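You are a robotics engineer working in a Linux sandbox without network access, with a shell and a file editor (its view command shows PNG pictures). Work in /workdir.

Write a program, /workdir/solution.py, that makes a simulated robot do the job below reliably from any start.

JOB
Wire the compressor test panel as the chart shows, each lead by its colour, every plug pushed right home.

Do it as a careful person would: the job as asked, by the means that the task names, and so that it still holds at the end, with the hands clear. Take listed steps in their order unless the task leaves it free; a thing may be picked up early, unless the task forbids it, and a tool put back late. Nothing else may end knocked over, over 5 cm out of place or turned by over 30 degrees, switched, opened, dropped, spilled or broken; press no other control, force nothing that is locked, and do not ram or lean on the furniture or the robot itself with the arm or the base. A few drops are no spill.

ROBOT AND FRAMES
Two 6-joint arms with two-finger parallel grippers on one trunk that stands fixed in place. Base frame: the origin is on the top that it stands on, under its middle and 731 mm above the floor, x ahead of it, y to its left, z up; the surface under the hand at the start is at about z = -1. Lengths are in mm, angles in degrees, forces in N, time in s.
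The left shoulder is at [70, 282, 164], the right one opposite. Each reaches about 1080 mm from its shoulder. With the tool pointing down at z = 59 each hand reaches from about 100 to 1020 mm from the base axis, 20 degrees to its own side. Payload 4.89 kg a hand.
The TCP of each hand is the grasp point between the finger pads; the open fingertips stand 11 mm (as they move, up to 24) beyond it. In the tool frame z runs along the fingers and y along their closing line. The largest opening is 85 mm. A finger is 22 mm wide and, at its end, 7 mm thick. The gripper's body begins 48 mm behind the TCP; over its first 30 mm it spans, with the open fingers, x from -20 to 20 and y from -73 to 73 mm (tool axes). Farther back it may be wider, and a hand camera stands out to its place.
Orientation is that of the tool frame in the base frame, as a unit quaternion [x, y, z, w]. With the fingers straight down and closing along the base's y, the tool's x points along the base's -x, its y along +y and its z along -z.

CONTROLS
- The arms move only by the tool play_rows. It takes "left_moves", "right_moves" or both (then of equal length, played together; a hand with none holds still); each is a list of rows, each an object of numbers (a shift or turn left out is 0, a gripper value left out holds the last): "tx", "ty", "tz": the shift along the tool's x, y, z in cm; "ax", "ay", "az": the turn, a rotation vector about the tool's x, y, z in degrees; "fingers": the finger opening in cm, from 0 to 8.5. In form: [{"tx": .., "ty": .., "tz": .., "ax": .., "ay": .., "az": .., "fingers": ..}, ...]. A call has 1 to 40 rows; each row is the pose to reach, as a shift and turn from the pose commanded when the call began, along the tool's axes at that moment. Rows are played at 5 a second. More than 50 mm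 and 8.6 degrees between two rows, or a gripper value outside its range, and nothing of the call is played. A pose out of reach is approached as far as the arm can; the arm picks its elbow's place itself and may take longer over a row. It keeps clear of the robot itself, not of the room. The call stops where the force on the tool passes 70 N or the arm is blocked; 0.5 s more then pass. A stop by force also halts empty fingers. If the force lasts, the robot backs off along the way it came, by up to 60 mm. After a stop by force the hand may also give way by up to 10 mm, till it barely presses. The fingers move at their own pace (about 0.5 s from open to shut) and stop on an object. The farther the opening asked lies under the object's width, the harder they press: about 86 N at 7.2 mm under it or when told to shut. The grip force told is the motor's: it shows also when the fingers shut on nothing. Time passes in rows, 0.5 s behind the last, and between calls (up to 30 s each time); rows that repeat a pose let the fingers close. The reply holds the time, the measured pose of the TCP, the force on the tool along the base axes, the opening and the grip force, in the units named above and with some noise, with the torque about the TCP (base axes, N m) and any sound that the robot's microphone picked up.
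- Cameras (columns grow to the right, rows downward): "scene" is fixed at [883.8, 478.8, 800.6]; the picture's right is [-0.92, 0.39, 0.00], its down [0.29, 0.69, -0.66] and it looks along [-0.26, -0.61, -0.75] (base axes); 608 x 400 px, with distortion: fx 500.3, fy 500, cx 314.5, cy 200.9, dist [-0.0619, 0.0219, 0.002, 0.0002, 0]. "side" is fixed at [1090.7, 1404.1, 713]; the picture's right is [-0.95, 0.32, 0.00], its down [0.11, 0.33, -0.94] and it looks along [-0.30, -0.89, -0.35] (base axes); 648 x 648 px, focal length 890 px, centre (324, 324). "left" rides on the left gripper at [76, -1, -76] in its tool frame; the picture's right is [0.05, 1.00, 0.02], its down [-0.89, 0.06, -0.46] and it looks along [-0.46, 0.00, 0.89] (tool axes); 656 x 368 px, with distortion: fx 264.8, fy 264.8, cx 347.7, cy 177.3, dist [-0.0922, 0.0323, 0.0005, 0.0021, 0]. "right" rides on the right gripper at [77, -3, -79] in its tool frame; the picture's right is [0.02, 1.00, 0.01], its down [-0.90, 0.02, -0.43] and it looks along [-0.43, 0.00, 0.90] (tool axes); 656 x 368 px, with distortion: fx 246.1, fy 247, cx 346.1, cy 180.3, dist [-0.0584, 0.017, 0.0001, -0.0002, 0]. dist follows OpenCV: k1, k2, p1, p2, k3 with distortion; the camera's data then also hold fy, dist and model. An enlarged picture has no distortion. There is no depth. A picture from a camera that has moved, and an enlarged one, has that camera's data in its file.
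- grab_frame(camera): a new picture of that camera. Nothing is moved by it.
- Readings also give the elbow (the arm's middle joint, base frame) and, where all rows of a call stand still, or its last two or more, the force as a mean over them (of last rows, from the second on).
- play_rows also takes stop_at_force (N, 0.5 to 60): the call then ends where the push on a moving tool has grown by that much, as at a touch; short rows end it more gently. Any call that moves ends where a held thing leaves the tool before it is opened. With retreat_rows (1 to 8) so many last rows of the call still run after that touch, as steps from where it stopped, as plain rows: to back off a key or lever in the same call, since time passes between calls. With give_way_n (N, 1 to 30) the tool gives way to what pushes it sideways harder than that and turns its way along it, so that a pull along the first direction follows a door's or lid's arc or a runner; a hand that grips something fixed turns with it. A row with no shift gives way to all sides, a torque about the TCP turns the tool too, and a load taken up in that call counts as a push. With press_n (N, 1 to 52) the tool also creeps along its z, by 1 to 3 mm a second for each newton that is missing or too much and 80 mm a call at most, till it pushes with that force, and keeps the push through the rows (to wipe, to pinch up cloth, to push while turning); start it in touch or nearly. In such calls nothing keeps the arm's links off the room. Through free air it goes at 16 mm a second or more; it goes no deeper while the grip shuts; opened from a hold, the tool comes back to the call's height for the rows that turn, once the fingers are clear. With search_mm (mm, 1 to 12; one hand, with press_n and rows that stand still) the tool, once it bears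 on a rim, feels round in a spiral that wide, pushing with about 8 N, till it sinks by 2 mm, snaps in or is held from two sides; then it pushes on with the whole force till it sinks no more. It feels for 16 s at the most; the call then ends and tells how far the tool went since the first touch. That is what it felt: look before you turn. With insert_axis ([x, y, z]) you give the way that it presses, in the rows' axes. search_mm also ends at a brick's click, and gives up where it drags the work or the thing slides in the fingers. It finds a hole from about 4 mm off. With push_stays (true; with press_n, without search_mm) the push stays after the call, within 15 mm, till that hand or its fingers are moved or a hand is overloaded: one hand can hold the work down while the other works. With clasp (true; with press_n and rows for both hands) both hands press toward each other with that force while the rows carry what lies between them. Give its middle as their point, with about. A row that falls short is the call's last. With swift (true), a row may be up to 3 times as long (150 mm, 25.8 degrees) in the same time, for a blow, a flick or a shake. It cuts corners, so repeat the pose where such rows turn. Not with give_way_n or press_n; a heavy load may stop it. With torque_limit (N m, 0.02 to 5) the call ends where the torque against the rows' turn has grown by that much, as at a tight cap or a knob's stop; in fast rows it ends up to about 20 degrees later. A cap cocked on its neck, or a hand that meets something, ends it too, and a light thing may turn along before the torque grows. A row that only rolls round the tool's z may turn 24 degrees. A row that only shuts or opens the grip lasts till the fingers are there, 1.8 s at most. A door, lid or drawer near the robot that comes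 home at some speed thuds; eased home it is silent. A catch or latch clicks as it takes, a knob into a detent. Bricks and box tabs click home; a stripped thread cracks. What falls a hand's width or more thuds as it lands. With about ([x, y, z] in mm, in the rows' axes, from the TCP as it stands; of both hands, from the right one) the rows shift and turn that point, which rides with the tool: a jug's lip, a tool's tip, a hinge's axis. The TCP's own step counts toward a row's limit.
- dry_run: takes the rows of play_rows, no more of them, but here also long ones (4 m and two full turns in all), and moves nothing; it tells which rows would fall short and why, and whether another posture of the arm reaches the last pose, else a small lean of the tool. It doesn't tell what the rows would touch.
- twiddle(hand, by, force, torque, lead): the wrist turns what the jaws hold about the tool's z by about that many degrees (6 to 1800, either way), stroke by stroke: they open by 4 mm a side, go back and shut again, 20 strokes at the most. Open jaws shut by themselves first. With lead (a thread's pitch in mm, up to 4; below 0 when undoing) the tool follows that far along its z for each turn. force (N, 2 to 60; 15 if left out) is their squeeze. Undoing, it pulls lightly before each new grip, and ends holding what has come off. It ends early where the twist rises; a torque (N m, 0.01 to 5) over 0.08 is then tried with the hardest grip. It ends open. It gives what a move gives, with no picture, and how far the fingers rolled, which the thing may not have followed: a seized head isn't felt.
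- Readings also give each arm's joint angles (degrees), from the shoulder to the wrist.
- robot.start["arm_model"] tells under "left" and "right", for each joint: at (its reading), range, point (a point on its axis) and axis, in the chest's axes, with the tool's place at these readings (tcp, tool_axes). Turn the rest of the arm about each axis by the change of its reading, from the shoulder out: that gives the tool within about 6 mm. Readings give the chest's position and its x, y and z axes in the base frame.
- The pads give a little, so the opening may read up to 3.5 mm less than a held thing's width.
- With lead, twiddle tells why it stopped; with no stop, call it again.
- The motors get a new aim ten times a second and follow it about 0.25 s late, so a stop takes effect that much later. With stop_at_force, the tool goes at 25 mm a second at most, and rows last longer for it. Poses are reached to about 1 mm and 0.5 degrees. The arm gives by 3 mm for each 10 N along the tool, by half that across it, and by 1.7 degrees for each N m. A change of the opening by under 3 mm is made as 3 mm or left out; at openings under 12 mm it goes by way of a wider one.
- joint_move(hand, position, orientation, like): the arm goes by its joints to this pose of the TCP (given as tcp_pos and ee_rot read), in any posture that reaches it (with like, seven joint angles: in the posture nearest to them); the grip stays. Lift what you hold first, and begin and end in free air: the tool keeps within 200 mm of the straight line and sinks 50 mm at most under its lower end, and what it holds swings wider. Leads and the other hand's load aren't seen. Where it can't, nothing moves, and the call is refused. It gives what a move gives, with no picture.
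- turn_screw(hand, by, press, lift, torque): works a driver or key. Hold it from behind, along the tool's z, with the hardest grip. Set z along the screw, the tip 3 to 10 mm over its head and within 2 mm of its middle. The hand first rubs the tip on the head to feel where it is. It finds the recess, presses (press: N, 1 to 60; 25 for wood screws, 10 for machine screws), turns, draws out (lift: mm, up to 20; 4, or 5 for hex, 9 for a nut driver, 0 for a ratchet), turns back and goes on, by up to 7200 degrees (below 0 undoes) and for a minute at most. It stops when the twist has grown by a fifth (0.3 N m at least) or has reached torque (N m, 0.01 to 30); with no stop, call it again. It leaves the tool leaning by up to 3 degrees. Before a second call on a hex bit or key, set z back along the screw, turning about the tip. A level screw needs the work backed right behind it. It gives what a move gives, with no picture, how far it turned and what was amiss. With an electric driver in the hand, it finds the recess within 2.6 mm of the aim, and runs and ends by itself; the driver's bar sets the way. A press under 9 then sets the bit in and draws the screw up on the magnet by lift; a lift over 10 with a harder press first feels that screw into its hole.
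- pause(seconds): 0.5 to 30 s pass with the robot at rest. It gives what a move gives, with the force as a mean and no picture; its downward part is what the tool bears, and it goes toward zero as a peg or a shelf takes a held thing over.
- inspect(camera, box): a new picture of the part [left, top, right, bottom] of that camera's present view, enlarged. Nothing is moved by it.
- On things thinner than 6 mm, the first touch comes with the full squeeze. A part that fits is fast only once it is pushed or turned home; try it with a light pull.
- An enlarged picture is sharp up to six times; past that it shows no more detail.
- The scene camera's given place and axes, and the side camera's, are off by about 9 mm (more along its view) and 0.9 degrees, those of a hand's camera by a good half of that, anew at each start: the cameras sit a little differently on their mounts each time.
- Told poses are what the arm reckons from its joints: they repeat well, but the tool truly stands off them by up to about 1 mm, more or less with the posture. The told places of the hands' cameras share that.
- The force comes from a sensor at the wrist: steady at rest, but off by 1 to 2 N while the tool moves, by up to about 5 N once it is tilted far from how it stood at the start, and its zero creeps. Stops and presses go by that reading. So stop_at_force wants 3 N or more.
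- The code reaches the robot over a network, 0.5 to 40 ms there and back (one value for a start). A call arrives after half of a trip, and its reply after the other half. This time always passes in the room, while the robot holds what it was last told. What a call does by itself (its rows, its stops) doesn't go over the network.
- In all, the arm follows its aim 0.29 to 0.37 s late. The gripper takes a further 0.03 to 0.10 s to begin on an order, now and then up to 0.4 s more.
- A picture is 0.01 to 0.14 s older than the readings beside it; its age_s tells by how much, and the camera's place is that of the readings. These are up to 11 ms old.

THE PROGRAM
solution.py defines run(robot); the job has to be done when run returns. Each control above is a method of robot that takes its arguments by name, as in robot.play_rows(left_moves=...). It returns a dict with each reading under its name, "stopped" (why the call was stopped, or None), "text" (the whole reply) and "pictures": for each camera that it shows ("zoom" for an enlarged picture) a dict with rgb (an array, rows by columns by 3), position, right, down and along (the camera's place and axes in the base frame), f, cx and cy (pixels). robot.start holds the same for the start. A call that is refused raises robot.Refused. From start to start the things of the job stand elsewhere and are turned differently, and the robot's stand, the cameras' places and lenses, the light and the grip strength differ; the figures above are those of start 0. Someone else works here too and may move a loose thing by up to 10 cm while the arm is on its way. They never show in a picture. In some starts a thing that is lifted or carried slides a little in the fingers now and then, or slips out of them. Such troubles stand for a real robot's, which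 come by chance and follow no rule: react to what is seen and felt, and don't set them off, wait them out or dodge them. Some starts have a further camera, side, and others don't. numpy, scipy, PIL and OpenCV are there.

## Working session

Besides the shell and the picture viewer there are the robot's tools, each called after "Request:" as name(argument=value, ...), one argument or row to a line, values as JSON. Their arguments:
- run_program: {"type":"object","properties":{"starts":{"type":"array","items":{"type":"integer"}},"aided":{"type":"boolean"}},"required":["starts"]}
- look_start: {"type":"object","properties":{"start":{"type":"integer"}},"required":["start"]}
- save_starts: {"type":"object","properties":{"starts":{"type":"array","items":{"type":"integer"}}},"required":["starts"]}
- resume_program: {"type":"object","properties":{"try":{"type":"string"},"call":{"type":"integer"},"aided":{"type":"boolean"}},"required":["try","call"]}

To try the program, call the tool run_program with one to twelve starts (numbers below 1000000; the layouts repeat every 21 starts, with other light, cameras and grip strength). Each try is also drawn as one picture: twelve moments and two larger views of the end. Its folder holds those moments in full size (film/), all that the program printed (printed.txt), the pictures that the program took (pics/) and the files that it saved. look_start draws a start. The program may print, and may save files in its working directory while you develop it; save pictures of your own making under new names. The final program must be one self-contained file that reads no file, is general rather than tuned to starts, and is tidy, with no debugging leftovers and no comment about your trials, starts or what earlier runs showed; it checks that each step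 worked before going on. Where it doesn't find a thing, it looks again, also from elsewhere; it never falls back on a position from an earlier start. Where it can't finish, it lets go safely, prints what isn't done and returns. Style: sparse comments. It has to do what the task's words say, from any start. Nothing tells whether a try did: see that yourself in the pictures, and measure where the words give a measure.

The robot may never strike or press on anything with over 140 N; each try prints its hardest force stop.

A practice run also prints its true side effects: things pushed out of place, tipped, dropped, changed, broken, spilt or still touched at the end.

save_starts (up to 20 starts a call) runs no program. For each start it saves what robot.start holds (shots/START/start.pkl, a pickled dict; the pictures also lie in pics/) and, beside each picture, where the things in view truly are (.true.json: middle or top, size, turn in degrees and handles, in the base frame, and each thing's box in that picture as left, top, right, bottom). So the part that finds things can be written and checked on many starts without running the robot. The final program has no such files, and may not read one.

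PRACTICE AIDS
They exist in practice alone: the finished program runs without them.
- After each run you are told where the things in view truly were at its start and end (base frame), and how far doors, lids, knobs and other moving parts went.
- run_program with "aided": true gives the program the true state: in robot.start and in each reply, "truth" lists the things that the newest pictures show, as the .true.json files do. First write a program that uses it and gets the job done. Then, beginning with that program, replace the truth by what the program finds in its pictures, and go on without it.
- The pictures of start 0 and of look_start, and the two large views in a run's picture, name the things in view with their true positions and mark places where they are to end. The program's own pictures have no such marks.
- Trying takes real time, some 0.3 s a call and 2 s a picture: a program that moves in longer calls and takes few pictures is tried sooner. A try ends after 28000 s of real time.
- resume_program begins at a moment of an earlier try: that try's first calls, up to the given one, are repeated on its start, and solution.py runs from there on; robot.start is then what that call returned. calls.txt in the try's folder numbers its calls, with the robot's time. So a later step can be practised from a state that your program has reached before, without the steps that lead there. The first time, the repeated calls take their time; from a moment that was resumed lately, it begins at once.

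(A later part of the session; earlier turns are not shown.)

```bash
cd /workdir && cat src/50_plugs.py src/70_work.py
```

```text
# ---------------------------------------------------------------- the plugs

BODY, PIN, GIRTH, CORD = 22.5, 7.8, 10.0, 2.9
OPPONENT = np.array([[0.33, 0.34, 0.33], [1.1, -1.1, 0], [0.35, 0.35, -0.7]], np.float32)
HUES = {"red": (0.93, 0.37, 0.3), "yellow": (0.0, 1.0, 0.17), "blue": (-0.45, -0.9, 0.22)}


class Outline:
    """Mirrored strokes, as points along the plug's axis, across it and away from the eye."""

    def __init__(self, *strokes):
        strokes = [np.multiply(stroke, (1, side, 1)) for stroke in strokes for side in (-1, 1)]
        self.ends = np.concatenate([np.repeat(stroke, 2, 0)[1:-1] for stroke in strokes])
        self.parts = np.repeat(range(len(strokes)), [len(stroke) - 1 for stroke in strokes])

    def seen(self, project, eye, centres, ways, scale):
        """Middles and doubled directions of the pieces in a picture, for each plug."""
        sight = eye - centres
        across = unit(np.cross(ways, sight))
        behind = np.cross(ways, across) * np.sign(np.sum(ways * sight, -1, keepdims=True))
        ends = project(centres[:, None] + self.ends * scale @ np.stack([ways, across, behind], 1))
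        x, y = unit(ends[:, 1::2] - ends[:, ::2]).transpose(2, 0, 1)
        return (ends[:, 1::2] + ends[:, ::2]) / 2, np.stack([x * x - y * y, 2 * x * y], -1)


def arc(along, radius, angles):
    return [(along, radius * np.cos(a), radius * np.sin(a)) for a in np.radians(angles)]


def flank(start, end, pieces):
    return np.linspace((*start, 0), (*end, 0), pieces + 1)


PLUG_ENDS = (arc(18.95, 1.25, (90, 35)) + [(17.1, 2.1, 0)], flank((17.1, 2.1), (12.5, 2.1), 2),
             arc(11.25, 5.1, (62, 45, 22)), arc(-10.9, 4.8, (-20, -36, -48)), flank((-12, 3.2), (-17.8, 2.25), 3))
LYING = Outline(*PLUG_ENDS, flank((10.8, 5.1), (-10.4, 5.1), 8), flank((-18.5, CORD / 2), (-26, CORD / 2), 3))
HELD = Outline(*PLUG_ENDS, flank((11.25, 5.1), (7.5, 5.1), 2), arc(11.25, 5.1, (-20, -40, -58, -75, -90)),
               arc(11.25, 2.1, (-30, -90)))
CABLE = Outline(flank((4, CORD / 2), (-4, CORD / 2), 4))


class Plug:
    """Middle of the plug's body, the way its pin points and how well it was seen."""

    def __init__(self, colour, centre, way, score=0.0):
        self.colour, self.centre, self.way, self.score = colour, centre, way, score

    def at(self, along):
        return self.centre + np.multiply.outer(along, self.way)


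def sharp_edges(rgb, sigma):
    """Direction of sharp edges as a doubled angle, about 1 long; soft shadows count for little."""
    fine = blur(cv2.transform(np.log(rgb + 30), OPPONENT), sigma)
    band = fine - 0.9 * blur(fine, 2.5 * sigma)
    gx, gy = (cv2.Sobel(band, -1, dx, 1 - dx, scale=sigma / 8) for dx in (1, 0))
    xx, yy, xy = (cv2.transform(a * b, np.ones((1, 3))) for a, b in ((gx, gx), (gy, gy), (gx, gy)))
    energy = xx + yy
    level = 0.6 * energy + 0.8 * blur(energy, 2.2 * sigma) + 5 * np.median(energy[::4, ::4]) + 2e-5
    return np.dstack([(yy - xx) / level, -2 * xy / level])


class View:
    """A picture made ready for matching plugs near a point."""

    def __init__(self, picture, point, scale):
        self.picture, self.scale, self.eye = picture, scale, picture.pose()[0]
        self.density = picture.focal[0] / norm(self.eye - point)
        self.sharp = sharp_edges(picture.rgb, max(0.8, 0.25 * self.density))
        self.soft = 1.5 * blur(self.sharp, 0.8 * self.density)
        self.busy = np.clip(4 * norm(self.soft) - 0.8, 0, 1)

    def pieces(self, centres, ways, soft=False, outline=LYING):
        pixels, directions = outline.seen(self.picture.project, self.eye, centres, ways, self.scale)
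        found = cv2.remap(self.soft if soft else self.sharp, pixels.astype(np.float32), None, cv2.INTER_LINEAR)
        return np.einsum("nki,nki->nk", found, directions)

    def likeness(self, plug, outline=LYING):
        """High only where all parts of the outline show."""
        pieces = self.pieces(plug.centre[None], plug.way[None], False, outline)[0]
        found = np.bincount(outline.parts, pieces) / np.bincount(outline.parts)
        return np.sqrt(np.clip(found, 0, 0.8))[outline.parts].mean() ** 2 / 0.8

    def shows(self, point):
        return self.picture.sample(point[None, None])[1].all()

    def search(self, middle, half, step=1.2, least=0.25):
        """Likely plugs that lie level within half of the middle."""
        size, rim = 2 * int((half + 36) / step) + 1, int(36 / step)
        rgb, seen = self.picture.sample(grid(middle, OUT * step / 2, ACROSS * step / 2, 2 * size, 2 * size),
                                        blur(self.picture.rgb, 0.2 * step * self.density))
        if seen.mean() < 0.1:
            return []
        edges = cv2.resize(blur(sharp_edges(rgb, 0.8) * seen[..., None], 0.8), (size, size),
                           interpolation=cv2.INTER_AREA)

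        def flatten(points):
            rays = points - self.eye
            return ((self.eye - middle) + rays * (middle[2] - self.eye[2]) / rays[..., 2:])[..., :2] / step + rim

        ways = turn(np.outer(np.arange(0, 360, 7.5), UP)) @ OUT
        scores = []
        for pixels, directions in zip(*LYING.seen(flatten, self.eye, middle + 0 * ways, ways, self.scale)):
            template = np.zeros((2 * rim + 1, 2 * rim + 1, 2), np.float32)
            np.add.at(template, tuple(np.clip(np.rint(pixels), 0, 2 * rim).astype(int).T[::-1]), directions)
            scores.append(cv2.matchTemplate(edges, template, cv2.TM_CCORR) / len(pixels))
        best = np.max(scores, 0)
        peaks = np.argwhere((best > least) & (best == cv2.dilate(best, np.ones((9, 9)))))
        return [Plug(None, middle + (np.array([u, v, 0]) - (size // 2 - rim) * (1 - UP)) * step,
                     ways[np.argmax([s[v, u] for s in scores])], best[v, u]) for v, u in peaks]

    def tint(self, plug):
        """Strip by strip across the body: its hues, its brightness, and how it differs from the ground."""
        across = unit(np.cross(plug.way, self.eye - plug.centre)) * self.scale
        body, ground = (np.log(self.picture.sample(points)[0] + 30) @ OPPONENT.T for points in
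                        (grid(plug.centre, across, plug.way * self.scale, 9, 19),
                         grid(plug.centre, 3 * across, 3 * plug.way, 17, 21)))
        body, ground = np.median(body, 0), np.median(ground, (0, 1))
        return np.c_[body[:, 1:] @ np.array(list(HUES.values())).T[:2], body[:, 0] - 0.5 * ground[0] - 2.8,
                     norm((body - ground) * [0.12, 1, 1])]


def name_colour(tint):
    """The colour of a plug with this tint, and the share of its width that has it."""
    hues, brightness, contrast = tint[:, :3], tint[:, 3], tint[:, 4]
    strength = np.sort(hues, 0)[-2]
    colour = list(HUES)[strength.argmax()]
    bright = np.clip(0.5 + 6 * brightness, 0, 1)
    if strength.max() > HUES[colour][2]:
        return colour, np.clip(hues[:, strength.argmax()] / HUES[colour][2] * 2 - 1, bright, 1).mean()
    if np.median(brightness) > 0:
        return "white", bright.mean()
    return "black", np.clip(contrast / 0.07 - 0.3, 0, 1).mean()


def judge(plug, views):
    """The plug with its colour and score, from the views that show it."""
    likeness = np.array([view.likeness(plug) for view in views])
    colour, filled = name_colour(np.average([view.tint(plug) for view in views], 0, likeness ** 4 + 1e-9))
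    score = (0.75 * likeness.max() + 0.25 * likeness.mean()) * min(0.3 + 0.8 * filled, 1)
    return Plug(colour, plug.centre, plug.way, score)


def agreement(views, centres, ways, soft=False, outline=LYING):
    return sum(np.maximum(view.pieces(centres, ways, soft, outline).mean(1), 0) ** 2 for view in views)


def climb(score, start, spread, rounds, count=160):
    """The values near start with the highest score, by sampling ever closer to the best."""
    random, best = np.random.default_rng(0), np.array(start, float)
    shape = np.diag(spread)
    for _ in range(rounds):
        trials = np.r_[[best], best + random.normal(size=(count, len(shape))) @ shape]
        scores = score(trials)
        order = np.argsort(-scores)
        shape = np.r_[0.35 * shape[-24:], (trials[order[:12]] - trials[order[:4]].mean(0)) / 3.5]
        best = trials[order[0]]
    return best, scores.max()


def lying_at(panel, x, y):
    """Middle of a plug that lies on the board, or on the table beside it."""
    drop = BOARD_THICKNESS if abs(y) > BOARD_HALF * panel.scale else 0
    return panel.at([x, y, (PANEL_FOOT + GIRTH / 2) * panel.scale - drop])


def fit_plug(guess, source, views, panel):
    """The plug that source shows at guess, placed by all views; it most likely lies flat."""
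    views = [view for view in views if view is source or view.shows(guess.centre)]
    ray = (source.eye - guess.centre) / (source.eye - guess.centre)[2]
    across = np.cross(UP, guess.way)
    rest = (lying_at(panel, *panel.local(guess.centre)[:2]) - guess.centre)[2]

    def plugs(v, facing):
        return (guess.centre + v[:, :3] @ [guess.way, across, ray],
                facing * unit(guess.way + v[:, 3:] @ [across, ray]))

    def score(v, soft=False, facing=1):
        doubt = ((v[:, 2] - rest) / 5) ** 2 + (v[:, 4] / 0.2) ** 2
        return agreement(views, *plugs(v, facing), soft) - 0.1 * doubt / (1 + doubt) - 0.0005 * doubt

    trials = np.array([(0, 0, rest + rise, 0, tilt) for rise in np.arange(-12, 44, 1.5)
                       for tilt in np.arange(-0.6, 0.61, 0.15)])
    rough, _ = climb(lambda v: score(v, True), trials[score(trials, True).argmax()], (1.2, 0.8, 1.5, 0.06, 0.1), 3)
    fits = [(*climb(lambda v: score(v, False, facing), rough, (0.6, 0.3, 0.7, 0.025, 0.06), 4), facing)
            for facing in (1, -1)]
    values, _, facing = max(fits, key=lambda fit: fit[1])
    centres, ways = plugs(values[None], facing)
    return judge(Plug(None, centres[0], ways[0]), views)


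def overlap(a, b):
    along = np.linspace(-13, 13, 7)
    return norm(a.at(along)[:, None] - b.at(1.5 * along)).min() < 8


def find_plugs(views, panel, known):
    """Loose plugs in front of the panel, best seen first, leaving out the known ones."""
    guesses = [(guess, view) for view in views for x in (50, 190) for y in range(-280, 421, 140)
               for guess in view.search(lying_at(panel, x, y), 80)]
    for guess, view in guesses:
        guess.score *= 0.6 + name_colour(view.tint(guess))[1]
    plugs = []
    for guess, view in sorted(guesses, key=lambda pair: -pair[0].score):
        ray = unit(guess.centre - view.eye)
        hidden = panel_distance(guess.centre - np.outer(np.arange(0, 150, 8), ray), panel).min() == 0
        if not hidden and len(plugs) < 30 and all(norm(np.cross(plug.centre - view.eye, ray)) > 4 + 14 * plug.score
                                                  for plug in plugs + known):
            plugs.append(fit_plug(guess, view, views, panel))
    kept = []
    for plug in sorted(plugs, key=lambda plug: -plug.score):
        if plug.score > 0.36 and not any(overlap(plug, other) for other in kept + known):
            kept.append(plug)
    return kept


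def close_plug(views, panel, plug):
    """The plug as close views show it, or None."""
    found = []
    for view, middle in zip(views, (lying_at(panel, *panel.local(plug.centre)[:2]), plug.centre)):
        guesses = sorted(view.search(middle, 25, 1.0), key=lambda guess: -guess.score)
        found += [fit_plug(guess, view, views, panel) for guess in [plug] + guesses[:3]]
    log('  close', [(p.colour, round(float(p.score), 2), int(norm(p.centre - plug.centre))) for p in found if p.score > 0.4])  #D
    return max((p for p in found if p.colour == plug.colour and p.score > 0.45), default=None,
               key=lambda p: p.score - norm((p.centre - plug.centre)[:2]) / 50)


def trace_cable(views, plug, scale):
    """Short pieces of the cable behind a plug, each described like a plug."""
    pieces, end, way = [], plug.at(-18 * scale), plug.way
    bends = np.array(list(itertools.product(np.arange(-0.6, 0.61, 0.05), np.arange(-0.3, 0.31, 0.1))))
    for _ in range(6):
        ways = unit(way + bends @ [np.cross(UP, way), UP])
        way = ways[np.argmax(agreement(views, end - 4.5 * ways, ways, False, CABLE) - bends ** 2 @ [0.6, 2])]
        pieces.append(Plug(plug.colour, end - 4.5 * way, unit(way * [1, 1, 0])))
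        end = end - 9 * way
    return pieces


def occupied(views, points):
    """Near 1 where every view that shows a point has an edge there."""
    samples = [view.picture.sample(points, view.busy) for view in views]
    least = np.min([np.where(seen, busy, np.inf) for busy, seen in samples], 0)
    return np.where(np.isfinite(least), least, 0)


def seated_plug(views, panel, socket):
    """What the views show of a plug in this socket, and the gap between its body and the face."""
    def plugs(v):
        ways = unit(np.c_[-np.ones(len(v)), v[:, 3:]])
        noses = v[:, :3] + ACROSS * SOCKET_Y[socket] * panel.scale
        return panel.at(noses - ways * BODY * panel.scale / 2), ways @ panel.axes.T

    def score(v):
        return agreement(views, *plugs(v)) - 0.01 * np.sum((v / (6, 0.7, 0.4, 0.06, 0.06)) ** 2, 1)

    trials = np.array([(gap, y, 0, 0, 0) for gap in np.arange(-1, 10, 0.4) for y in (-0.7, 0, 0.7)])
    views = [view for view in views if view.shows(plugs(trials)[0][0])] or views
    values, _ = climb(score, trials[score(trials).argmax()], (0.7, 0.4, 0.3, 0.03, 0.03), 4)
    centres, ways = plugs(values[None])
    return judge(Plug(None, centres[0], ways[0]), views), values[0]


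def held_plug(view, pose, held):
    """The plug between the fingers, in the tool's frame, as the hand's own camera sees it."""
    axes = tool_axes(pose)
    sight = unit((view.eye - pose[:3]) @ axes - held.centre)
    normal = np.cross(held.way, ACROSS)

    def plugs(v):
        return (held.centre + v[:, :3] @ [np.cross(ACROSS, sight), ACROSS, sight],
                unit(held.way + v[:, 3:] @ [ACROSS, normal]))

    def score(v, soft=False):
        centres, ways = plugs(v)
        doubt = np.sum((v / (8, 1.5, 4, 0.06, 0.5)) ** 2, 1)
        return agreement([view], pose[:3] + centres @ axes.T, ways @ axes.T, soft, HELD) - 0.02 * doubt

    trials = np.array([(x, y, 0, 0, tilt) for x in np.arange(-12, 12.1, 0.75) for y in (-0.7, 0, 0.7)
                       for tilt in np.arange(-0.6, 0.61, 0.1)])
    values, _ = climb(score, trials[score(trials, True).argmax()], (0.6, 0.4, 1.5, 0.02, 0.06), 7)
    centres, ways = plugs(values[None])
    likeness = view.likeness(Plug(None, pose[:3] + axes @ centres[0], axes @ ways[0]), HELD)
    unsure_depth = values[2] * 9 / (9 + values[2] ** 2 + values[0] ** 2)
    centre = centres[0] - unsure_depth * sight
    return Plug(held.colour, centre * [1, 0, 1], unit(ways[0] * [1, 0, 1]), likeness)


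# ------------------------------------------------------ poses for the work

SPOTS = (-150, -122, -94, -50, -22, 6, 50, 78, 106, 150)
PITCHES = (0, 8, -6, 16, -12, 24, 32)
DEPTH = 5.0


def in_hand(scale, pitch):
    """Where a plug sits in the tool's frame when the hand is pitched toward its cable."""
    sin, cos = np.sin(np.radians(pitch)), np.cos(np.radians(pitch))
    way = np.array([cos, 0, sin])
    tip = (DEPTH - 11 * abs(sin)) / cos
    nose = 11 * cos + tip * sin + 4.5 if pitch >= 0 else (11 - PANEL_TOP * scale * sin) / cos + 3.5
    return Plug(None, UP * (FINGERTIP - tip) + way * (nose - BODY * scale / 2), way)


def raised(pose, height):
    return pose + [0, 0, height, 0, 0, 0]


def shifted(pose, along_tool):
    return pose + np.r_[tool_axes(pose) @ along_tool, 0, 0, 0]


def slope(way):
    return np.degrees(np.arcsin(way[2]))


def grasp_pose(plug, held, twist=0.0, aside=0.0):
    """Tool pose that has the plug where held says, but for a twist and a shift aside."""
    heading = np.degrees(np.arctan2(-plug.way[1], -plug.way[0]))
    axes = rot("z", heading + twist) @ DOWN @ rot("y", slope(plug.way) + slope(held.way))
    return pose_of(plug.centre - axes @ (held.centre - ACROSS * aside), axes)


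def socket_pose(panel, socket, held, gap, roll):
    """Tool pose with the held plug in line with the socket, its body gap short of the face."""
    axes = panel.axes @ rot("x", roll) @ DOWN @ rot("y", slope(held.way))
    centre = panel.at([gap + BODY * panel.scale / 2, SOCKET_Y[socket] * panel.scale, 0])
    return pose_of(centre - axes @ held.centre, axes)


def holding_poses(panel, holds):
    """Shut fingers on top of the panel; a hold is (y, roll, pitch, yaw)."""
    y, roll, pitch, yaw = np.array(holds, float).T
    axes = panel.axes @ turn(np.c_[roll, pitch, 0 * y]) @ turn(np.outer(yaw, UP)) @ DOWN
    corner = np.abs(axes[:, 2]) @ [11, 7, 0]
    spots = panel.drawn(np.outer(y, ACROSS) + [-20, 0, PANEL_TOP])
    return pose_of(spots + np.outer(corner, UP) - FINGERTIP * axes[:, :, 2], axes)


def ready_pose(panel, socket, held, roll):
    return shifted(socket_pose(panel, socket, held, 20, roll), -34 * UP)


def seat(panel, socket):
    return Plug(None, panel.drawn([BODY / 2, SOCKET_Y[socket], 0]), -panel.axes @ OUT, 0.6)


def plan_push(rig, hand, socket, pitch, neighbours):
    """Cost, the pushing hand's roll and the other hand's hold for a socket."""
    holds = np.array([hold for hold in itertools.product(SPOTS, range(-30, 31, 10), range(-40, 21, 10),
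                                                         range(-120, 121, 30))
                      if abs(hold[0] - SOCKET_Y[socket]) < 180 and np.hypot(*hold[1:3]) < 43])
    poses = holding_poses(rig.panel, holds)
    costs = (0.8 * np.abs(holds[:, 0] - SOCKET_Y[socket]) + 0.04 * norm(holds[:, 1:3]) ** 2
             + np.abs(holds[:, 3]) / 9)
    held, best = in_hand(rig.panel.scale, pitch), (np.inf, None, None)
    for roll in -SIDE[hand] * np.array([0, 10, 20, 30, 40, 5, -10]):
        push = [socket_pose(rig.panel, socket, held, gap, roll) for gap in (-2, 18)]
        push.append(ready_pose(rig.panel, socket, held, roll))
        fingers = push[0][:3] + finger_outline(GIRTH * rig.panel.scale + 4) @ tool_axes(push[0]).T
        squeeze = sum(max(7 - norm(rig.panel.local(fingers)[:, 1:] / rig.panel.scale - [SOCKET_Y[k], 0]).min(), 0)
                      for k in neighbours)
        own = 0.06 * roll ** 2 + 12 * squeeze ** 2 + crowding(rig.room(hand, push).min(), 4)
        if own < best[0]:
            index, cost = rig.choose(OTHER[hand], poses, costs, push, 4, 4)
            if own + cost < best[0]:
                best = (own + cost, roll, holds[index])
    return best


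class Clutter:
    """What lies in the way of fingers that come down: known plugs, and edges in the views."""

    def __init__(self, views, heights, plugs, scale):
        self.views, self.heights = views, np.array(heights)
        along, radii = np.array([(17, 2), (14, 2), (8, 5.3), (4, 5), (0, 5), (-4, 5), (-8, 5.3),
                                 (-14, 3), (-18, 2), (-22, 1.5), (-26, 1.5)]).T * scale
        self.balls = np.reshape([plug.at(along) for plug in plugs], (-1, 3))
        self.radii = np.tile(radii, len(plugs))

    def cost(self, pose, opening):
        soles = finger_soles(opening)
        points = pose[:3] + soles @ tool_axes(pose).T
        offsets = points[:, None] - self.balls
        offsets[..., 2] = np.maximum(offsets[..., 2], 0)
        sunk = np.max(self.radii + 2 - norm(offsets), initial=0)
        columns = points[soles[:, 2] > 10, None] + self.heights[:, None] * UP
        return 14 * sunk ** 2 + 3 * occupied(self.views, columns).max(1).sum()


def plan_grasp(panel, plug, pitch, clutter, girth):
    """Cost, pose and opening of the freest grasp with this pitch."""
    best = (np.inf, None, None)
    for back, twist, *gaps in itertools.product((0, 6), (0, -10, 10, -20, 20), *[(4, 2.6, 1.5)] * 2):
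        cost = (0.06 * pitch ** 2 - 3 * min(pitch, 0) + 5 * back + 1.5 * abs(twist)
                + sum(40 / gap ** 2 for gap in gaps))
        if cost < best[0]:
            held = in_hand(panel.scale, pitch)
            held.centre = held.at(back)
            opening = girth * panel.scale + 22 * np.tan(np.radians(abs(twist))) + sum(gaps)
            pose = grasp_pose(plug, held, twist, (gaps[1] - gaps[0]) / 2)
            outline = pose[:3] + finger_outline(opening) @ tool_axes(pose).T
            cost += 2 * crowding(8 * panel_distance(outline, panel).min(), 8)
            if cost < best[0]:
                best = min(best, (cost + clutter.cost(pose, opening), pose, opening), key=lambda option: option[0])
    return best


def hover_poses(rig, hand, plug, grasp):
    """Two poses to look at the plug from: a little aside, and nearly straight above it."""
    back = -unit(plug.way * [1, 1, 0])
    options = np.array(list(itertools.product((55, 25, 0), (95, 120, 150), (0.0, 0.5, 1.0))))
    poses = [np.r_[plug.centre + back * a + UP * (b + 10), grasp[3], grasp[4:] * c] for a, b, c in options]
    index, _ = rig.choose(hand, poses, options @ [-1, 1, 30], least=2)
    above = raised(grasp, 85) if index is None else poses[index]
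    options = np.array(list(itertools.product((55, -55, 35, -35), (0, -25, 25), (0, 30))))
    poses = [above + np.r_[np.cross(UP, back) * a + back * b + UP * c, 0, 0, 0] for a, b, c in options]
    outward = rig.panel.local(np.array(poses)[:, :3])[:, 0]
    index, _ = rig.choose(hand, poses, np.abs(options) @ [-2, 1, 1] - 0.3 * outward, least=2)
    return raised(above, 50) if index is None else poses[index], above


def waiting_pose(rig, hand, goal, others):
    """A pose near goal that is clear of all the other hand's poses."""
    side, level = SIDE[hand], rig.panel.origin[2]
    poses = np.array([(x, side * y, level + z, *goal[3:] * [1, share, share]) for x, y, z, share in
                      itertools.product(range(200, 561, 60), range(-120, 421, 45), (145, 225, 325), (0, 1))])
    poses = np.r_[[goal], poses[np.abs(rig.panel.local(poses[:, :3])[:, 1]) < 400]]
    index, _ = rig.choose(hand, poses, 0.3 * norm(poses - goal), others, 4, 15)
    if index is None:
        raise Failed(f"no place to wait for the {hand} hand")
    return poses[index]
```

```bash
cd /workdir && cat src/80_job.py
```

```text
# ------------------------------------------------------- order of the work

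def covers(span, lead):
    return min(lead) < max(span) + 35 and max(lead) > min(span) - 35


def free_leads(spans, leads):
    """Leads that can be wired without their loop coming to lie on another loose one."""
    return [c for c in leads if not any(covers(spans[c], leads[other]) for other in leads if other != c)]


def leads_to_park(spans, leads):
    """The fewest leads from the left end that must go aside so that all can be wired in turn."""
    order = sorted(leads, key=lambda colour: -np.mean(leads[colour]))
    for count in range(3):
        rest = {colour: leads[colour] for colour in order[count:]}
        while free := free_leads(spans, rest):
            del rest[free[0]]
        if not rest:
            break
    return order[:count]


# ------------------------------------------------------------------ the job

Grasp = namedtuple("Grasp", "cost purpose hand pitch pose opening")
LOOKOUTS = (OVERHEAD, ((150, 200, 300), (110, 170, -35), -30), ((170, 90, 200), (60, 60, -35), -150))
HOME_GAP = 1.6
MOST_MOVES = 48


class Job:
    def __init__(self, rig, wiring):
        self.rig, self.wiring, self.scale = rig, wiring, rig.panel.scale
        self.home, self.half_in = set(), {}
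        self.loose, self.views, self.mirages = [], [], []
        self.misses = Counter()
        self.pushes, self.planned_for = {}, rig.panel
        self.leftmost = 0

    def open_sockets(self, colour):
        return [k for k, wire in enumerate(self.wiring)
                if wire == colour and k not in self.home and k not in self.half_in]

    def across(self, plug):
        return self.rig.panel.local(plug.centre)[1]

    def work(self):
        for _ in range(MOST_MOVES):
            self.survey()
            if len(self.home) == len(self.wiring):
                return
            try:
                if self.half_in:
                    self.push_again(*self.half_in.popitem())
                elif self.loose:
                    self.fetch(*self.next_move())
                else:
                    return
            except Failed as problem:
                log('FAILED', problem)  #D
                print("Trying again:", problem)
                let_go(self.rig)

    # looking

    def survey(self):
        """Look from above, and from elsewhere while plugs are missing."""
        rig, self.views = self.rig, []
        for post in LOOKOUTS:
            usual = post is OVERHEAD
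            take_posts(rig, post, np.clip(self.leftmost - 290, 0, 130) * usual)
            strips = [(hand, ys) for hand in HANDS for ys in ((-70, 270), (-270, 70), (190, 500))
                      if ys[0] < 0 or not usual or (hand == "left" and self.leftmost > 230)]
            regions = [rig.panel.at([(x, SIDE[hand] * y, -35) for x in (-45, 180 if usual else 280) for y in ys])
                       for hand, ys in strips]
            pictures = [rig.shoot(hand, region) for (hand, _), region in zip(strips, regions)]
            if usual:
                self.follow_panel(pictures)
            self.views += [View(p, region.mean(0), self.scale) for p, region in zip(pictures, regions)]
            dump('survey', views=pictures, home=set(self.home), mids=[r.mean(0) for r in regions])  #D
            all_seated = self.check_sockets(post is LOOKOUTS[-1])
            if self.count_plugs() and all_seated:
                break
        self.leftmost = max(map(self.across, self.loose), default=0)

    def follow_panel(self, pictures):
        rig, doubt = self.rig, [15, 15, 0.05, 4, 0.0003]
        panel, agreeing = fit_frame(pictures, PANEL_LABELS, rig.panel, doubt, (12, 4))
        if agreeing < 10:
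            wide = [rig.shoot(hand) for hand in HANDS]
            guess = locate_panel(wide, rig.panel, [self.scale]) or rig.panel
            panel, agreeing = fit_frame(pictures + wide, PANEL_LABELS, guess, doubt, (12, 4))
        log('panel', agreeing, panel.vector())  #D
        if agreeing < 5:
            raise Failed("the panel was lost from sight")
        rig.panel = panel
        if norm((panel.vector() - self.planned_for.vector()) * [1, 1, 1, 3, 0]) > 4:
            self.pushes, self.planned_for = {}, panel

    def check_sockets(self, last_look):
        """Note which plugs are home or half in; False while one that was pushed in doesn't show."""
        self.half_in, all_seen = {}, True
        for socket, colour in enumerate(self.wiring):
            plug, gap = seated_plug(self.views, self.rig.panel, socket)
            if socket in self.home and (plug.score < 0.45 or abs(gap) > 1 or plug.colour != colour) or socket not in self.home and plug.score > 0.25: log('  seat', TERMINALS[socket], plug.colour, plug.score, gap)  #D
            if plug.score > 0.25 if socket in self.home else plug.score > 0.5 and plug.colour == colour:
                if gap < HOME_GAP + self.misses[socket]:
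                    self.home.add(socket)
                else:
                    self.home.discard(socket)
                    self.half_in[socket] = gap
            elif last_look:
                self.home.discard(socket)
            elif socket in self.home:
                all_seen = False
        return all_seen

    def count_plugs(self):
        """Keep the best seen loose plugs of each colour; True if none is missing or doubtful."""
        found = find_plugs(self.views, self.rig.panel, self.seats())
        for plug in found:
            plug.score -= 0.15 * sum(p.colour == plug.colour and overlap(p, plug) for p in self.mirages)
        found = sorted((plug for plug in found if plug.score > 0.3), key=lambda plug: -plug.score)
        self.loose = [plug for colour in COLOURS
                      for plug in [p for p in found if p.colour == colour][:len(self.open_sockets(colour))]]
        log('loose', *['%s%s%.2f(%d,%d,%d,%d)' % ('' if p in self.loose else '~', p.colour[:3], p.score, *self.rig.panel.local(p.centre), wrap(np.degrees(np.arctan2(-p.way[1], -p.way[0])) - self.rig.panel.yaw)) for p in found if p in self.loose or p.score > 0.45])  #D
        return sum(plug.score > 0.5 for plug in self.loose) + len(self.seats()) == len(self.wiring)

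    def seats(self):
        return [seat(self.rig.panel, socket) for socket in (*self.home, *self.half_in)]

    def clutter(self, plug, close_views=None):
        others = [other for other in self.loose if other is not plug] + self.seats()
        heights = np.arange(2, 42, 3) if close_views else [2]
        return Clutter(close_views or self.views, heights, others, self.scale)

    # choosing

    def next_move(self):
        """The plug to take next, and either its socket or how far to the left it is to lie."""
        plugs = {colour: sorted((p for p in self.loose if p.colour == colour), key=self.across) for colour in COLOURS}
        leads = {colour: [self.across(p) for p in ends] for colour, ends in plugs.items() if ends}
        spans = {colour: SOCKET_Y[self.open_sockets(colour)] * self.scale for colour in leads}
        begun = [colour for colour in leads if len(spans[colour]) == 1 and self.misses[colour] < 5]
        if not begun:
            edge = BOARD_HALF * self.scale
            aside = [plug for colour in leads_to_park(spans, leads) for plug in plugs[colour][::-1]]
            for rank, plug in enumerate(aside):
                if self.across(plug) < edge and self.misses[plug.colour] < 5:
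                    return plug, None, edge + 45 * (len(aside) - rank) - 5

        def effort(colour):
            way = [*spans[colour], *leads[colour]]
            crossed = sum(covers(way, leads[other]) for other in leads if other != colour)
            return np.ptp(way) + 200 * crossed + 1000 * (colour not in free) + 2000 * (self.misses[colour] // 5)

        free = free_leads(spans, leads)
        colour = min(begun or leads, key=effort)
        ends, sockets = plugs[colour], self.open_sockets(colour)
        if np.mean(spans[colour]) > np.mean(leads[colour]):
            ends, sockets = ends[::-1], sockets[::-1]
        # The leading plug goes to the far socket, unless that would drag the other one along.
        drags = abs(SOCKET_Y[sockets[0]] * self.scale - self.across(ends[-1])) > 290
        swapped = self.misses[colour] % 5 > 2
        return ends[-swapped], sockets[-(drags or swapped)], None

    def push_plan(self, hand, socket, pitch):
        key = (hand, socket, pitch, tuple(k for k in (socket - 1, socket + 1) if k in self.home))
        if key not in self.pushes:
            self.pushes[key] = plan_push(self.rig, *key)
        return self.pushes[key]

    def choose_grasp(self, plug, socket, cable, clutter, hands):
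        """The best way to take the plug: to wire it, to lay it elsewhere, or to tug it free by its cable."""
        rig, best = self.rig, Grasp(np.inf, *[None] * 5)
        options = [("lay", 80 if socket is None else 450, plug, GIRTH, PITCHES)]
        options += [("tug", 520, piece, CORD + 3, (0, 16)) for piece in cable]
        if socket is not None:
            options.insert(0, ("wire", 75, plug, GIRTH, PITCHES))
        for purpose, effort, thing, girth, pitches in options:
            effort += 300 * self.misses[plug.colour, purpose]
            for pitch in pitches:
                if effort + 0.06 * pitch ** 2 + 15 < best.cost:
                    cost, pose, opening = plan_grasp(rig.panel, thing, pitch, clutter, girth)
                    for hand in hands if effort + cost < best.cost else ():
                        total = effort + cost + crowding(rig.room(hand, [pose, raised(pose, 50)]).min(), 3)
                        if purpose != "wire":
                            total += 0.2 * max(-SIDE[hand] * self.across(plug), 0)
                        elif total + 10 < best.cost:
                            total += self.push_plan(hand, socket, pitch)[0] - 75
                        else:
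                            continue
                        if total < best.cost:
                            best = Grasp(total, purpose, hand, pitch, pose, opening)
        log('  grasp', best.cost, *best[1:4], best.pose, best.opening)  #D
        if best.purpose is None:
            raise Failed(f"a {plug.colour} plug is out of reach")
        return best

    def free_spot(self, hand, held, near, clutter):
        """Tool pose that lays the held plug down in the open, close to near in the panel's frame."""
        rig, poses, costs = self.rig, [], []
        for x, y, yaw in itertools.product((85, 115, 145), near + np.arange(-150, 151, 15), (0, -25, 25)):
            if -190 * self.scale < y < 460 and abs(y - BOARD_HALF * self.scale) > 20:
                plug = Plug(None, lying_at(rig.panel, x, y), rig.panel.axes @ rot("z", yaw) @ -OUT)
                poses.append(grasp_pose(plug, held))
                costs.append(abs(y - near) + 0.5 * x + abs(yaw)
                             + sum(clutter.cost(poses[-1], opening) for opening in (0, 26)) / 2)
        index, _ = rig.choose(hand, poses, np.array(costs))
        if index is None:
            raise Failed("no place to lay a plug down")
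        return poses[index]

    # handling

    def fetch(self, plug, socket, place):
        rig = self.rig
        log('FETCH', plug.colour, rig.panel.local(plug.centre), socket is not None and TERMINALS[socket], place)  #D
        self.misses[plug.colour] += 1
        straight = [Plug(None, plug.at(-along), plug.way) for along in (35, 60)]
        grasp = self.choose_grasp(plug, socket, straight, self.clutter(plug), HANDS if place is None else HANDS[:1])
        hand = grasp.hand
        views = self.look_closer(plug, grasp)
        seen = close_plug(views, rig.panel, plug)
        if seen is None:
            self.mirages.append(plug)
            raise Failed(f"a {plug.colour} plug is not where it was seen")
        cable = trace_cable(views, seen, self.scale)[1:]
        for piece in cable:
            piece.centre = lying_at(rig.panel, *rig.panel.local(piece.centre)[:2])
        grasp = self.choose_grasp(seen, socket, cable, self.clutter(plug, views), [hand])
        self.misses[plug.colour, grasp.purpose] += 1
        held = self.grip(seen, grasp)
        if grasp.purpose == "tug":
            self.tug(hand)
        elif grasp.purpose == "lay":
            near = 0.6 * self.across(seen) if place is None else place
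            self.lay_down(hand, self.free_spot(hand, held, near, self.clutter(plug)))
        elif not self.wire(hand, held, socket, grasp.pitch):
            self.lay_down(hand, self.free_spot(hand, held, SOCKET_Y[socket] * self.scale, self.clutter(plug)))
        if grasp.purpose == "wire" or place is not None and grasp.purpose == "lay":
            self.misses[plug.colour] = self.misses[plug.colour, "tug"] = 0
        self.misses[plug.colour, "wire"] = self.misses[plug.colour, "lay"] = 0

    def approach(self, hand, way, then=(), fingers=None, **options):
        """Take one hand along a way while the other gives it room, also for the poses that follow."""
        rig, other = self.rig, OTHER[hand]
        wait = waiting_pose(rig, other, rig.aim[other], [*way, *then])
        rig.travel({hand: way, other: [wait]}, None if fingers is None else {hand: fingers}, **options)

    def look_closer(self, plug, grasp):
        rig, hand = self.rig, grasp.hand
        aside, above = hover_poses(rig, hand, plug, grasp.pose)
        region = plug.at(-15) + 58 * np.array([OUT, -OUT, ACROSS, -ACROSS]) @ rot("z", grasp.pose[3]).T
        self.approach(hand, [aside], [above, grasp.pose], 0, rest=2)
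        pictures = [rig.shoot(hand, region)]
        rig.move(hand, above, rest=1)
        pictures.append(rig.shoot(hand, region))
        dump('hover', views=pictures, plug=plug)  #D
        return [View(picture, plug.centre, self.scale) for picture in pictures]

    def grip(self, plug, grasp):
        """Shut the fingers on the plug or its cable; returns the plug in the tool's frame."""
        rig, (_, purpose, hand, _, pose, opening) = self.rig, grasp
        self.approach(hand, [raised(pose, 70), raised(pose, 45)], [pose], opening, carrying=hand)
        rig.settle(hand)
        stopped = rig.move(hand, pose, stride=5, stop_at_force=13)
        short = rig.measured(hand)[2] - pose[2]
        log('  landed', rig.measured(hand) - rig.unwound(hand, pose), rig.force(hand), rig.opening(hand))  #D
        if stopped and short > 5 or short > 12:
            dump('missed', views=[rig.shoot(c, plug.centre + 45 * np.r_[np.eye(3), -np.eye(3)]) for c in (hand, 'scene')])  #D
            raise Failed(f"something is in the way beside a {plug.colour} plug")
        rig.move(hand, raised(pose, short + 0.3 if rig.force(hand)[2] > 3 else 0), fingers=0, rest=1)
        girth = (CORD if purpose == "tug" else GIRTH) * self.scale
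        log('  shut', rig.opening(hand), girth, rig.force(hand))  #D
        if not (0.7 < rig.opening(hand) < 3 * girth if purpose == "tug" else abs(rig.opening(hand) - girth) < 1.3):
            dump('missed', views=[rig.shoot(c, plug.centre + 45 * np.r_[np.eye(3), -np.eye(3)]) for c in (hand, 'scene')])  #D
            raise Failed(f"the fingers did not get hold of a {plug.colour} plug")
        here = rig.measured(hand)
        centre, way = np.array([plug.centre - here[:3], plug.way]) @ tool_axes(here) * [1, 0, 1]
        return Plug(plug.colour, centre, unit(way))

    def lift_toward(self, hand, goal):
        """Waypoints that take a held plug up and clear of the panel."""
        rig, here = self.rig, self.rig.aim[hand]
        up = raised(here, max(rig.panel.origin[2] + 50 - here[2], 0))
        out = up + np.r_[rig.panel.axes @ OUT * max(60 - rig.panel.local(up[:3])[0], 0), 0, 0, 0]
        options = out + np.outer((0, 0.15, 0.3, 0.6), rig.unwound(hand, goal) - out)
        return [here + (up - here) * 0.4, options[np.argmax(rig.room(hand, options) > 3)]]

    def tug(self, hand):
        rig = self.rig
        here = raised(rig.aim[hand], 5)
        along, outward = -tool_axes(here)[:, 0] * [1, 1, 0], rig.panel.axes @ OUT
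        pull = 45 * unit(along + outward * np.clip((150 - rig.panel.local(here[:3])[0]) / 70, -1.5, 1.5))
        rig.move(hand, here, here + np.r_[pull, 0, 0, 0], stride=5, stop_at_force=10)
        let_go(rig)

    def lay_down(self, hand, pose):
        rig = self.rig
        self.approach(hand, self.lift_toward(hand, raised(pose, 60)) + [raised(pose, 60), raised(pose, 14)],
                      [pose], carrying=hand, rest=0)
        rig.move(hand, raised(pose, -4), stride=4, stop_at_force=5)
        log('  laid', rig.panel.local(pose[:3]), rig.measured(hand)[2] - pose[2], rig.opening(hand))  #D
        self.leftmost = max(self.leftmost, rig.panel.local(pose[:3])[1])
        let_go(rig)

    def hold_panel(self, hand, way, hold, fingers=None):
        """Take the hand along its way, while the other one comes down on the panel and presses."""
        rig, other = self.rig, OTHER[hand]
        down = holding_poses(rig.panel, [hold])[0]
        wait = waiting_pose(rig, other, raised(down, 90), way)
        landing = [shifted(down, -45 * UP)] + [raised(down, height) for height in (9, 2, -2, -6)]
        rig.travel({hand: way, other: [wait] * (len(way) - 1) + landing}, fingers, rest=0, carrying=hand)
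        log('  preload', rig.force(other), rig.force(hand), rig.opening(hand), hold)  #D
        if rig.force(other)[2] < 6:
            return False
        rig.play({other: [rig.aim[other]] * 4}, press_n=50, push_stays=True,
                 insert_axis=(-tool_axes(rig.aim[other])[2]).tolist())
        log('  pressed', rig.force(other), rig.measured(other) - rig.unwound(other, down))  #D
        return rig.force(other)[2] > 25

    def wire(self, hand, held, socket, pitch):
        """Carry the plug to its socket and push it in; False if it is still in the fingers."""
        rig = self.rig
        _, roll, hold = self.push_plan(hand, socket, pitch)
        ready = ready_pose(rig.panel, socket, held, roll)
        holding = self.hold_panel(hand, self.lift_toward(hand, ready) + [ready], hold)
        if rig.opening(hand) < 1.5:
            raise Failed(f"a {held.colour} plug slipped out of the fingers")
        here = rig.measured(hand)
        centre = here[:3] + tool_axes(here) @ held.centre
        picture = rig.shoot(hand, centre + 34 * np.array([OUT, -OUT]) @ tool_axes(here).T)
        seen = held_plug(View(picture, centre, self.scale), here, held)
        panel = self.panel_near(hand, socket)
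        dump('held', views=[picture], held=held, hand=hand)  #D
        log('  held', seen.score, seen.centre - held.centre, slope(seen.way) - slope(held.way), 'roll', roll)  #D
        if holding and panel and seen.score > 0.45 and self.can_push(hand, socket, seen, roll):
            for rise in (0, 2.5, -2.5):
                start = raised(socket_pose(panel, socket, seen, PIN * self.scale + 4, roll), rise)
                rig.move(hand, raised(socket_pose(panel, socket, seen, 17, roll), rise), start, stride=20)
                if norm(rig.force(hand)) < 6:
                    rig.settle(hand)
                if self.push(hand, socket, raised(socket_pose(panel, socket, seen, 0, roll), rise), 2.5):
                    self.release(hand)
                    return True
            rig.move(hand, socket_pose(panel, socket, seen, 17, roll), stride=10)
        rig.travel({hand: [ready], OTHER[hand]: [shifted(rig.aim[OTHER[hand]], -70 * UP)]}, rest=0)
        return False

    def can_push(self, hand, socket, held, roll):
        """Whether the plug sits in the fingers so that it can go home before they meet anything."""
        rig = self.rig
        pose = socket_pose(rig.panel, socket, held, 0, roll)
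        fingers = pose[:3] + finger_outline(GIRTH * self.scale) @ tool_axes(pose).T
        log('  can', panel_distance(fingers, rig.panel).min(), held.centre, rig.room(hand, pose)[0], rig.apart(hand, pose, rig.aim[OTHER[hand]])[0])  #D
        return (panel_distance(fingers, rig.panel).min() > 0.5 and held.centre[0] < 14
                and held.centre[2] < FINGERTIP and rig.room(hand, pose)[0] > 0
                and rig.apart(hand, pose, rig.aim[OTHER[hand]])[0] > -6)

    def panel_near(self, hand, socket):
        """The panel as the hand's camera sees it from close by, or None."""
        rig = self.rig
        picture = rig.shoot(hand, panel_corners(rig.panel, SOCKET_Y[socket] - 60, SOCKET_Y[socket] + 60))
        panel, agreeing = fit_frame([picture], PANEL_LABELS, rig.panel, [8, 8, 0.05, 1.5, 0.0003], (9,))
        log('  local', agreeing, panel.vector() - rig.panel.vector())  #D
        return panel if agreeing >= 2 else None

    def push(self, hand, socket, home, first):
        """Push ever harder toward the pose home; False if the pin bears on the face instead."""
        rig, asked, heard = self.rig, first, len(self.rig.sounds)
        outward = rig.panel.axes @ OUT
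        for next_force in (30, 42, 52, 58, 58, 58):
            stopped = rig.move(hand, home + np.r_[outward * asked, 0, 0, 0], stride=2.5)
            gap, force = (rig.measured(hand) - home)[:3] @ outward, rig.force(hand) @ outward
            log('  push', asked, (rig.measured(hand) - home)[:3] @ rig.panel.axes, rig.force(hand) @ rig.panel.axes, rig.force(OTHER[hand]) @ rig.panel.axes)  #D
            if any("snap" in sound for sound in rig.sounds[heard:]):
                self.home.add(socket)
                break
            if gap > PIN * self.scale - 2 and force > 18:
                return False
            if stopped or force > 54 or gap < -3:
                break
            asked -= np.clip(0.25 * (next_force - force), 0.5, 7)
        return True

    def release(self, hand):
        rig, other = self.rig, OTHER[hand]
        here = rig.measured(hand)
        rig.play({hand: [here] * 4}, {hand: np.array([0, 0, 1, 1]) * (GIRTH * self.scale + 5)})
        rig.travel({hand: [shifted(here, [-3, 0, -35]), shifted(here, [-8, 0, -80])],
                    other: [raised(rig.aim[other], 20), shifted(rig.aim[other], -80 * UP)]}, rest=0)

    def push_again(self, socket, gap):
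        """Take a plug that is only partly in its socket and push it home."""
        rig = self.rig
        log('AGAIN', TERMINALS[socket], gap)  #D
        self.misses[socket] += 0.3
        hand, pitch = min(itertools.product(HANDS, (0, 16)), key=lambda o: self.push_plan(o[0], socket, o[1])[0])
        _, roll, hold = self.push_plan(hand, socket, pitch)
        if hold is None:
            raise Failed(f"terminal {TERMINALS[socket]} is out of reach")
        held = in_hand(self.scale, pitch)
        pose = socket_pose(rig.panel, socket, held, gap, roll)
        way = [shifted(pose, -80 * UP), shifted(pose, -30 * UP)]
        if not self.hold_panel(hand, way, hold, {hand: GIRTH * self.scale + 6}):
            raise Failed("the panel could not be held")
        rig.settle(hand)
        if not rig.move(hand, pose, stride=5, stop_at_force=8):
            rig.move(hand, pose, fingers=0, rest=1)
            if rig.opening(hand) > 0.8 * GIRTH * self.scale:
                self.push(hand, socket, socket_pose(rig.panel, socket, held, 0, roll), gap - 4)
        self.release(hand)


def let_go(rig):
    """Set down what a hand holds, and lift the hands off the work."""
    for hand in HANDS:
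        here = rig.measured(hand)
        x, y, z = rig.panel.local(here[:3])
        if rig.opening(hand) > 0.7 and rig.state[hand + "_gripper_force"] > 10:
            if z > 5:
                lowest = lying_at(rig.panel, x, y)[2] + FINGERTIP
                rig.move(hand, raised(here, lowest - here[2]), stride=5, stop_at_force=6)
            rig.move(hand, rig.aim[hand], fingers=rig.opening(hand) + 6, rest=1)
    rig.play({hand: stepped(pose, [raised(pose, max(rig.panel.origin[2] + 70 - pose[2], 25))])
              for hand, pose in rig.aim.items()})


def run(robot):
    rig, job = Rig(robot), None
    try:
        job = Job(rig, get_bearings(rig))
        job.work()
    except (Failed, robot.Refused) as problem:
        print("Stopped:", problem)
    undone = [name for socket, name in enumerate(TERMINALS) if not job or socket not in job.home]
    print("Not wired: " + ", ".join(undone) if undone else "All plugs are home.")
```

```bash
cd /workdir && ./build.sh dev && cat lg.sh && cat dev/lib.py && cat dev/show.py && cat dev/ortho.py && cat dev/t_det.py && cat dev/edit.py
```

```text
1707 solution.py
#!/bin/bash
grep -v ':: stops so far: [0-9]*, the hardest at [0-9]* N$' $1/log.txt | sed -e 's/stops so far: [0-9]*, the hardest at [0-9]* N//' -e 's/ hand): the force on the tool changed by as much.*/) touch/' -e 's/(the readings are.*//' -e 's/np.float64//g' -e 's/array//g' -e 's/  */ /g' | cut -d' ' -f1,3- | cut -c1-${2:-170}
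import glob,pickle,json,sys,time,os
sys.path.insert(0,'/workdir/dev')
from mont import mont
for _f in sorted(glob.glob('/workdir/src/[1-9]*.py')): exec(compile(open(_f).read(),_f,'exec'))
np.set_printoptions(suppress=True,linewidth=200,precision=2)
_RIG=[None]; VERBOSE=[False]
def log(*a):
    if VERBOSE[0]: print(*a)
def dump(*a,**k): pass
def unpk(d):
    if isinstance(d,list): return [unpk(x) for x in d]
    if not (isinstance(d,dict) and 'PIC' in d): return d
    p=Picture.__new__(Picture); p.__dict__.update(d); p.rgb=cv2.imdecode(d['rgb'],1).astype(np.float32); p.usable=cv2.imdecode(d['usable'],0); return p
def load(f):
    return {k:unpk(v) for k,v in pickle.load(open(f,'rb')).items()}
def load_png(f,cam='side'):
    d=json.load(open(f[:-4]+'.json')); d['rgb']=cv2.imread(f)[...,::-1]; return Picture(d,cam,np.zeros(6))
def bgr(p): return np.clip(getattr(p,'rgb',p),0,255).astype(np.uint8)[...,::-1].copy()
from lib import *
# show.py run cols scale name:idx ...
run,cols,scale=sys.argv[1],int(sys.argv[2]),float(sys.argv[3])
ims=[];lab=[]
for a in sys.argv[4:]:
    n,_,i=a.partition(':')
    for f in sorted(glob.glob(f'/workdir/runs/{run}/d*{n}*.pkl')):
        d=load(f)
        for k,v in enumerate(d['views']):
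            if i=='' or str(k) in i.split(','):
                im=bgr(v); im=cv2.resize(im,(656,int(im.shape[0]*656/im.shape[1])),interpolation=cv2.INTER_AREA)[:400]
                ims.append(im); lab.append(os.path.basename(f)[:-4]+' '+v.camera)
print(len(ims), v.size)
mont(ims,cols,'/workdir/tmp/m.png',scale,lab)
from lib import *
def ortho(d,step=0.8,z=None):
    P=Frame.of(d['panel']); z=-29*P.scale if z is None else z
    W,H=int(640/step),int(290/step)
    g=grid(P.at([105,0,z]),P.axes@ACROSS*step,P.axes@OUT*step,W,H)
    out=np.zeros((H,W,3),np.float32); best=np.full((H,W),1e9)
    for v in d['views']:
        im,seen=v.sample(g); c=np.where(seen,norm(g-v.pose()[0]),1e9)
        m=c<best; out[m]=im[m]; best[m]=c[m]
    return out
if __name__=='__main__':
    fs=sorted(glob.glob(f'/workdir/runs/{sys.argv[1]}/d*survey.pkl'))
    if len(sys.argv)>3: fs=[fs[int(i)] for i in sys.argv[3].split(',')]
    step=float(sys.argv[2]) if len(sys.argv)>2 else 1.0
    mont([bgr(ortho(load(f),step)) for f in fs],max(1,int(3*step)),'/workdir/tmp/m.png',1,[os.path.basename(f) for f in fs])
from lib import *
from multiprocessing import Pool
cv2.setNumThreads(1)
def truths(views):
    out=[]
    for v in views:
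        for t in (v.truth['things'] if isinstance(v.truth,dict) else v.truth or []):
            if 'plug' in t['name'] and not any(norm(p.centre-t['centre'])<3 for p in out):
                a=np.radians(t.get('yaw',0)+90); p=Plug(t['name'].split()[0],np.array(t['centre']),np.array([np.cos(a),np.sin(a),0]),0.8); p.tilt=t.get('tilt'); out.append(p)
    return out
def one(f):
    d=load(f); P=Frame.of(d['panel']); t=time.time()
    vs=[View(v,P.at([80,0,-34])+ACROSS*(v.told_eye[1]-P.origin[1]),P.scale) for v in d['views']]
    T=truths(d['views']); K=[q for q in T if P.local(q.centre)[0]<25 and abs(P.local(q.centre)[2])<5]; T=[q for q in T if q not in K]
    ps=find_plugs(vs,P,K); out=[f.split('/')[-2][4:]+f.split('/')[-1][:4],'%.1fs'%(time.time()-t)]; good=[]; fp=[]
    for p in ps:
        q=min(T+K,key=lambda q:norm(q.centre-p.centre)); e=p.at(0.7)-q.centre
        if norm(e)<5 and q.colour==p.colour and abs(unit(p.way[:2])@q.way[:2])>0.97: good.append((round(float(p.score),2),p.colour))
        else: fp.append('%s%.2f@%d,%d,%d(e%d)'%(p.colour[:3],p.score,*P.local(p.centre),norm(e)))
    return ' '.join(map(str,out+sorted(good)[:2]+['FP']+fp[:3]+['MISS']+[(q.colour,P.local(q.centre).round()) for q in T if min([99]+[norm(q.centre-p.centre) for p in ps])>5]))
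if __name__=='__main__':
    fs=[f for a in sys.argv[2:] for f in sorted(glob.glob(f'/workdir/runs/{a}*survey.pkl'))][::int(sys.argv[1])]
    for r in Pool(2).imap(one,fs): print(r)
def sub(f,a,b):
    f='/workdir/src/'+f; s=open(f).read(); assert s.count(a)==1,(f,a,s.count(a)); open(f,'w').write(s.replace(a,b))
def between(f,a,b,new):
    f='/workdir/src/'+f; s=open(f).read(); i=s.index(a); j=s.index(b,i) if b else len(s); open(f,'w').write(s[:i]+new+s[j:])
```

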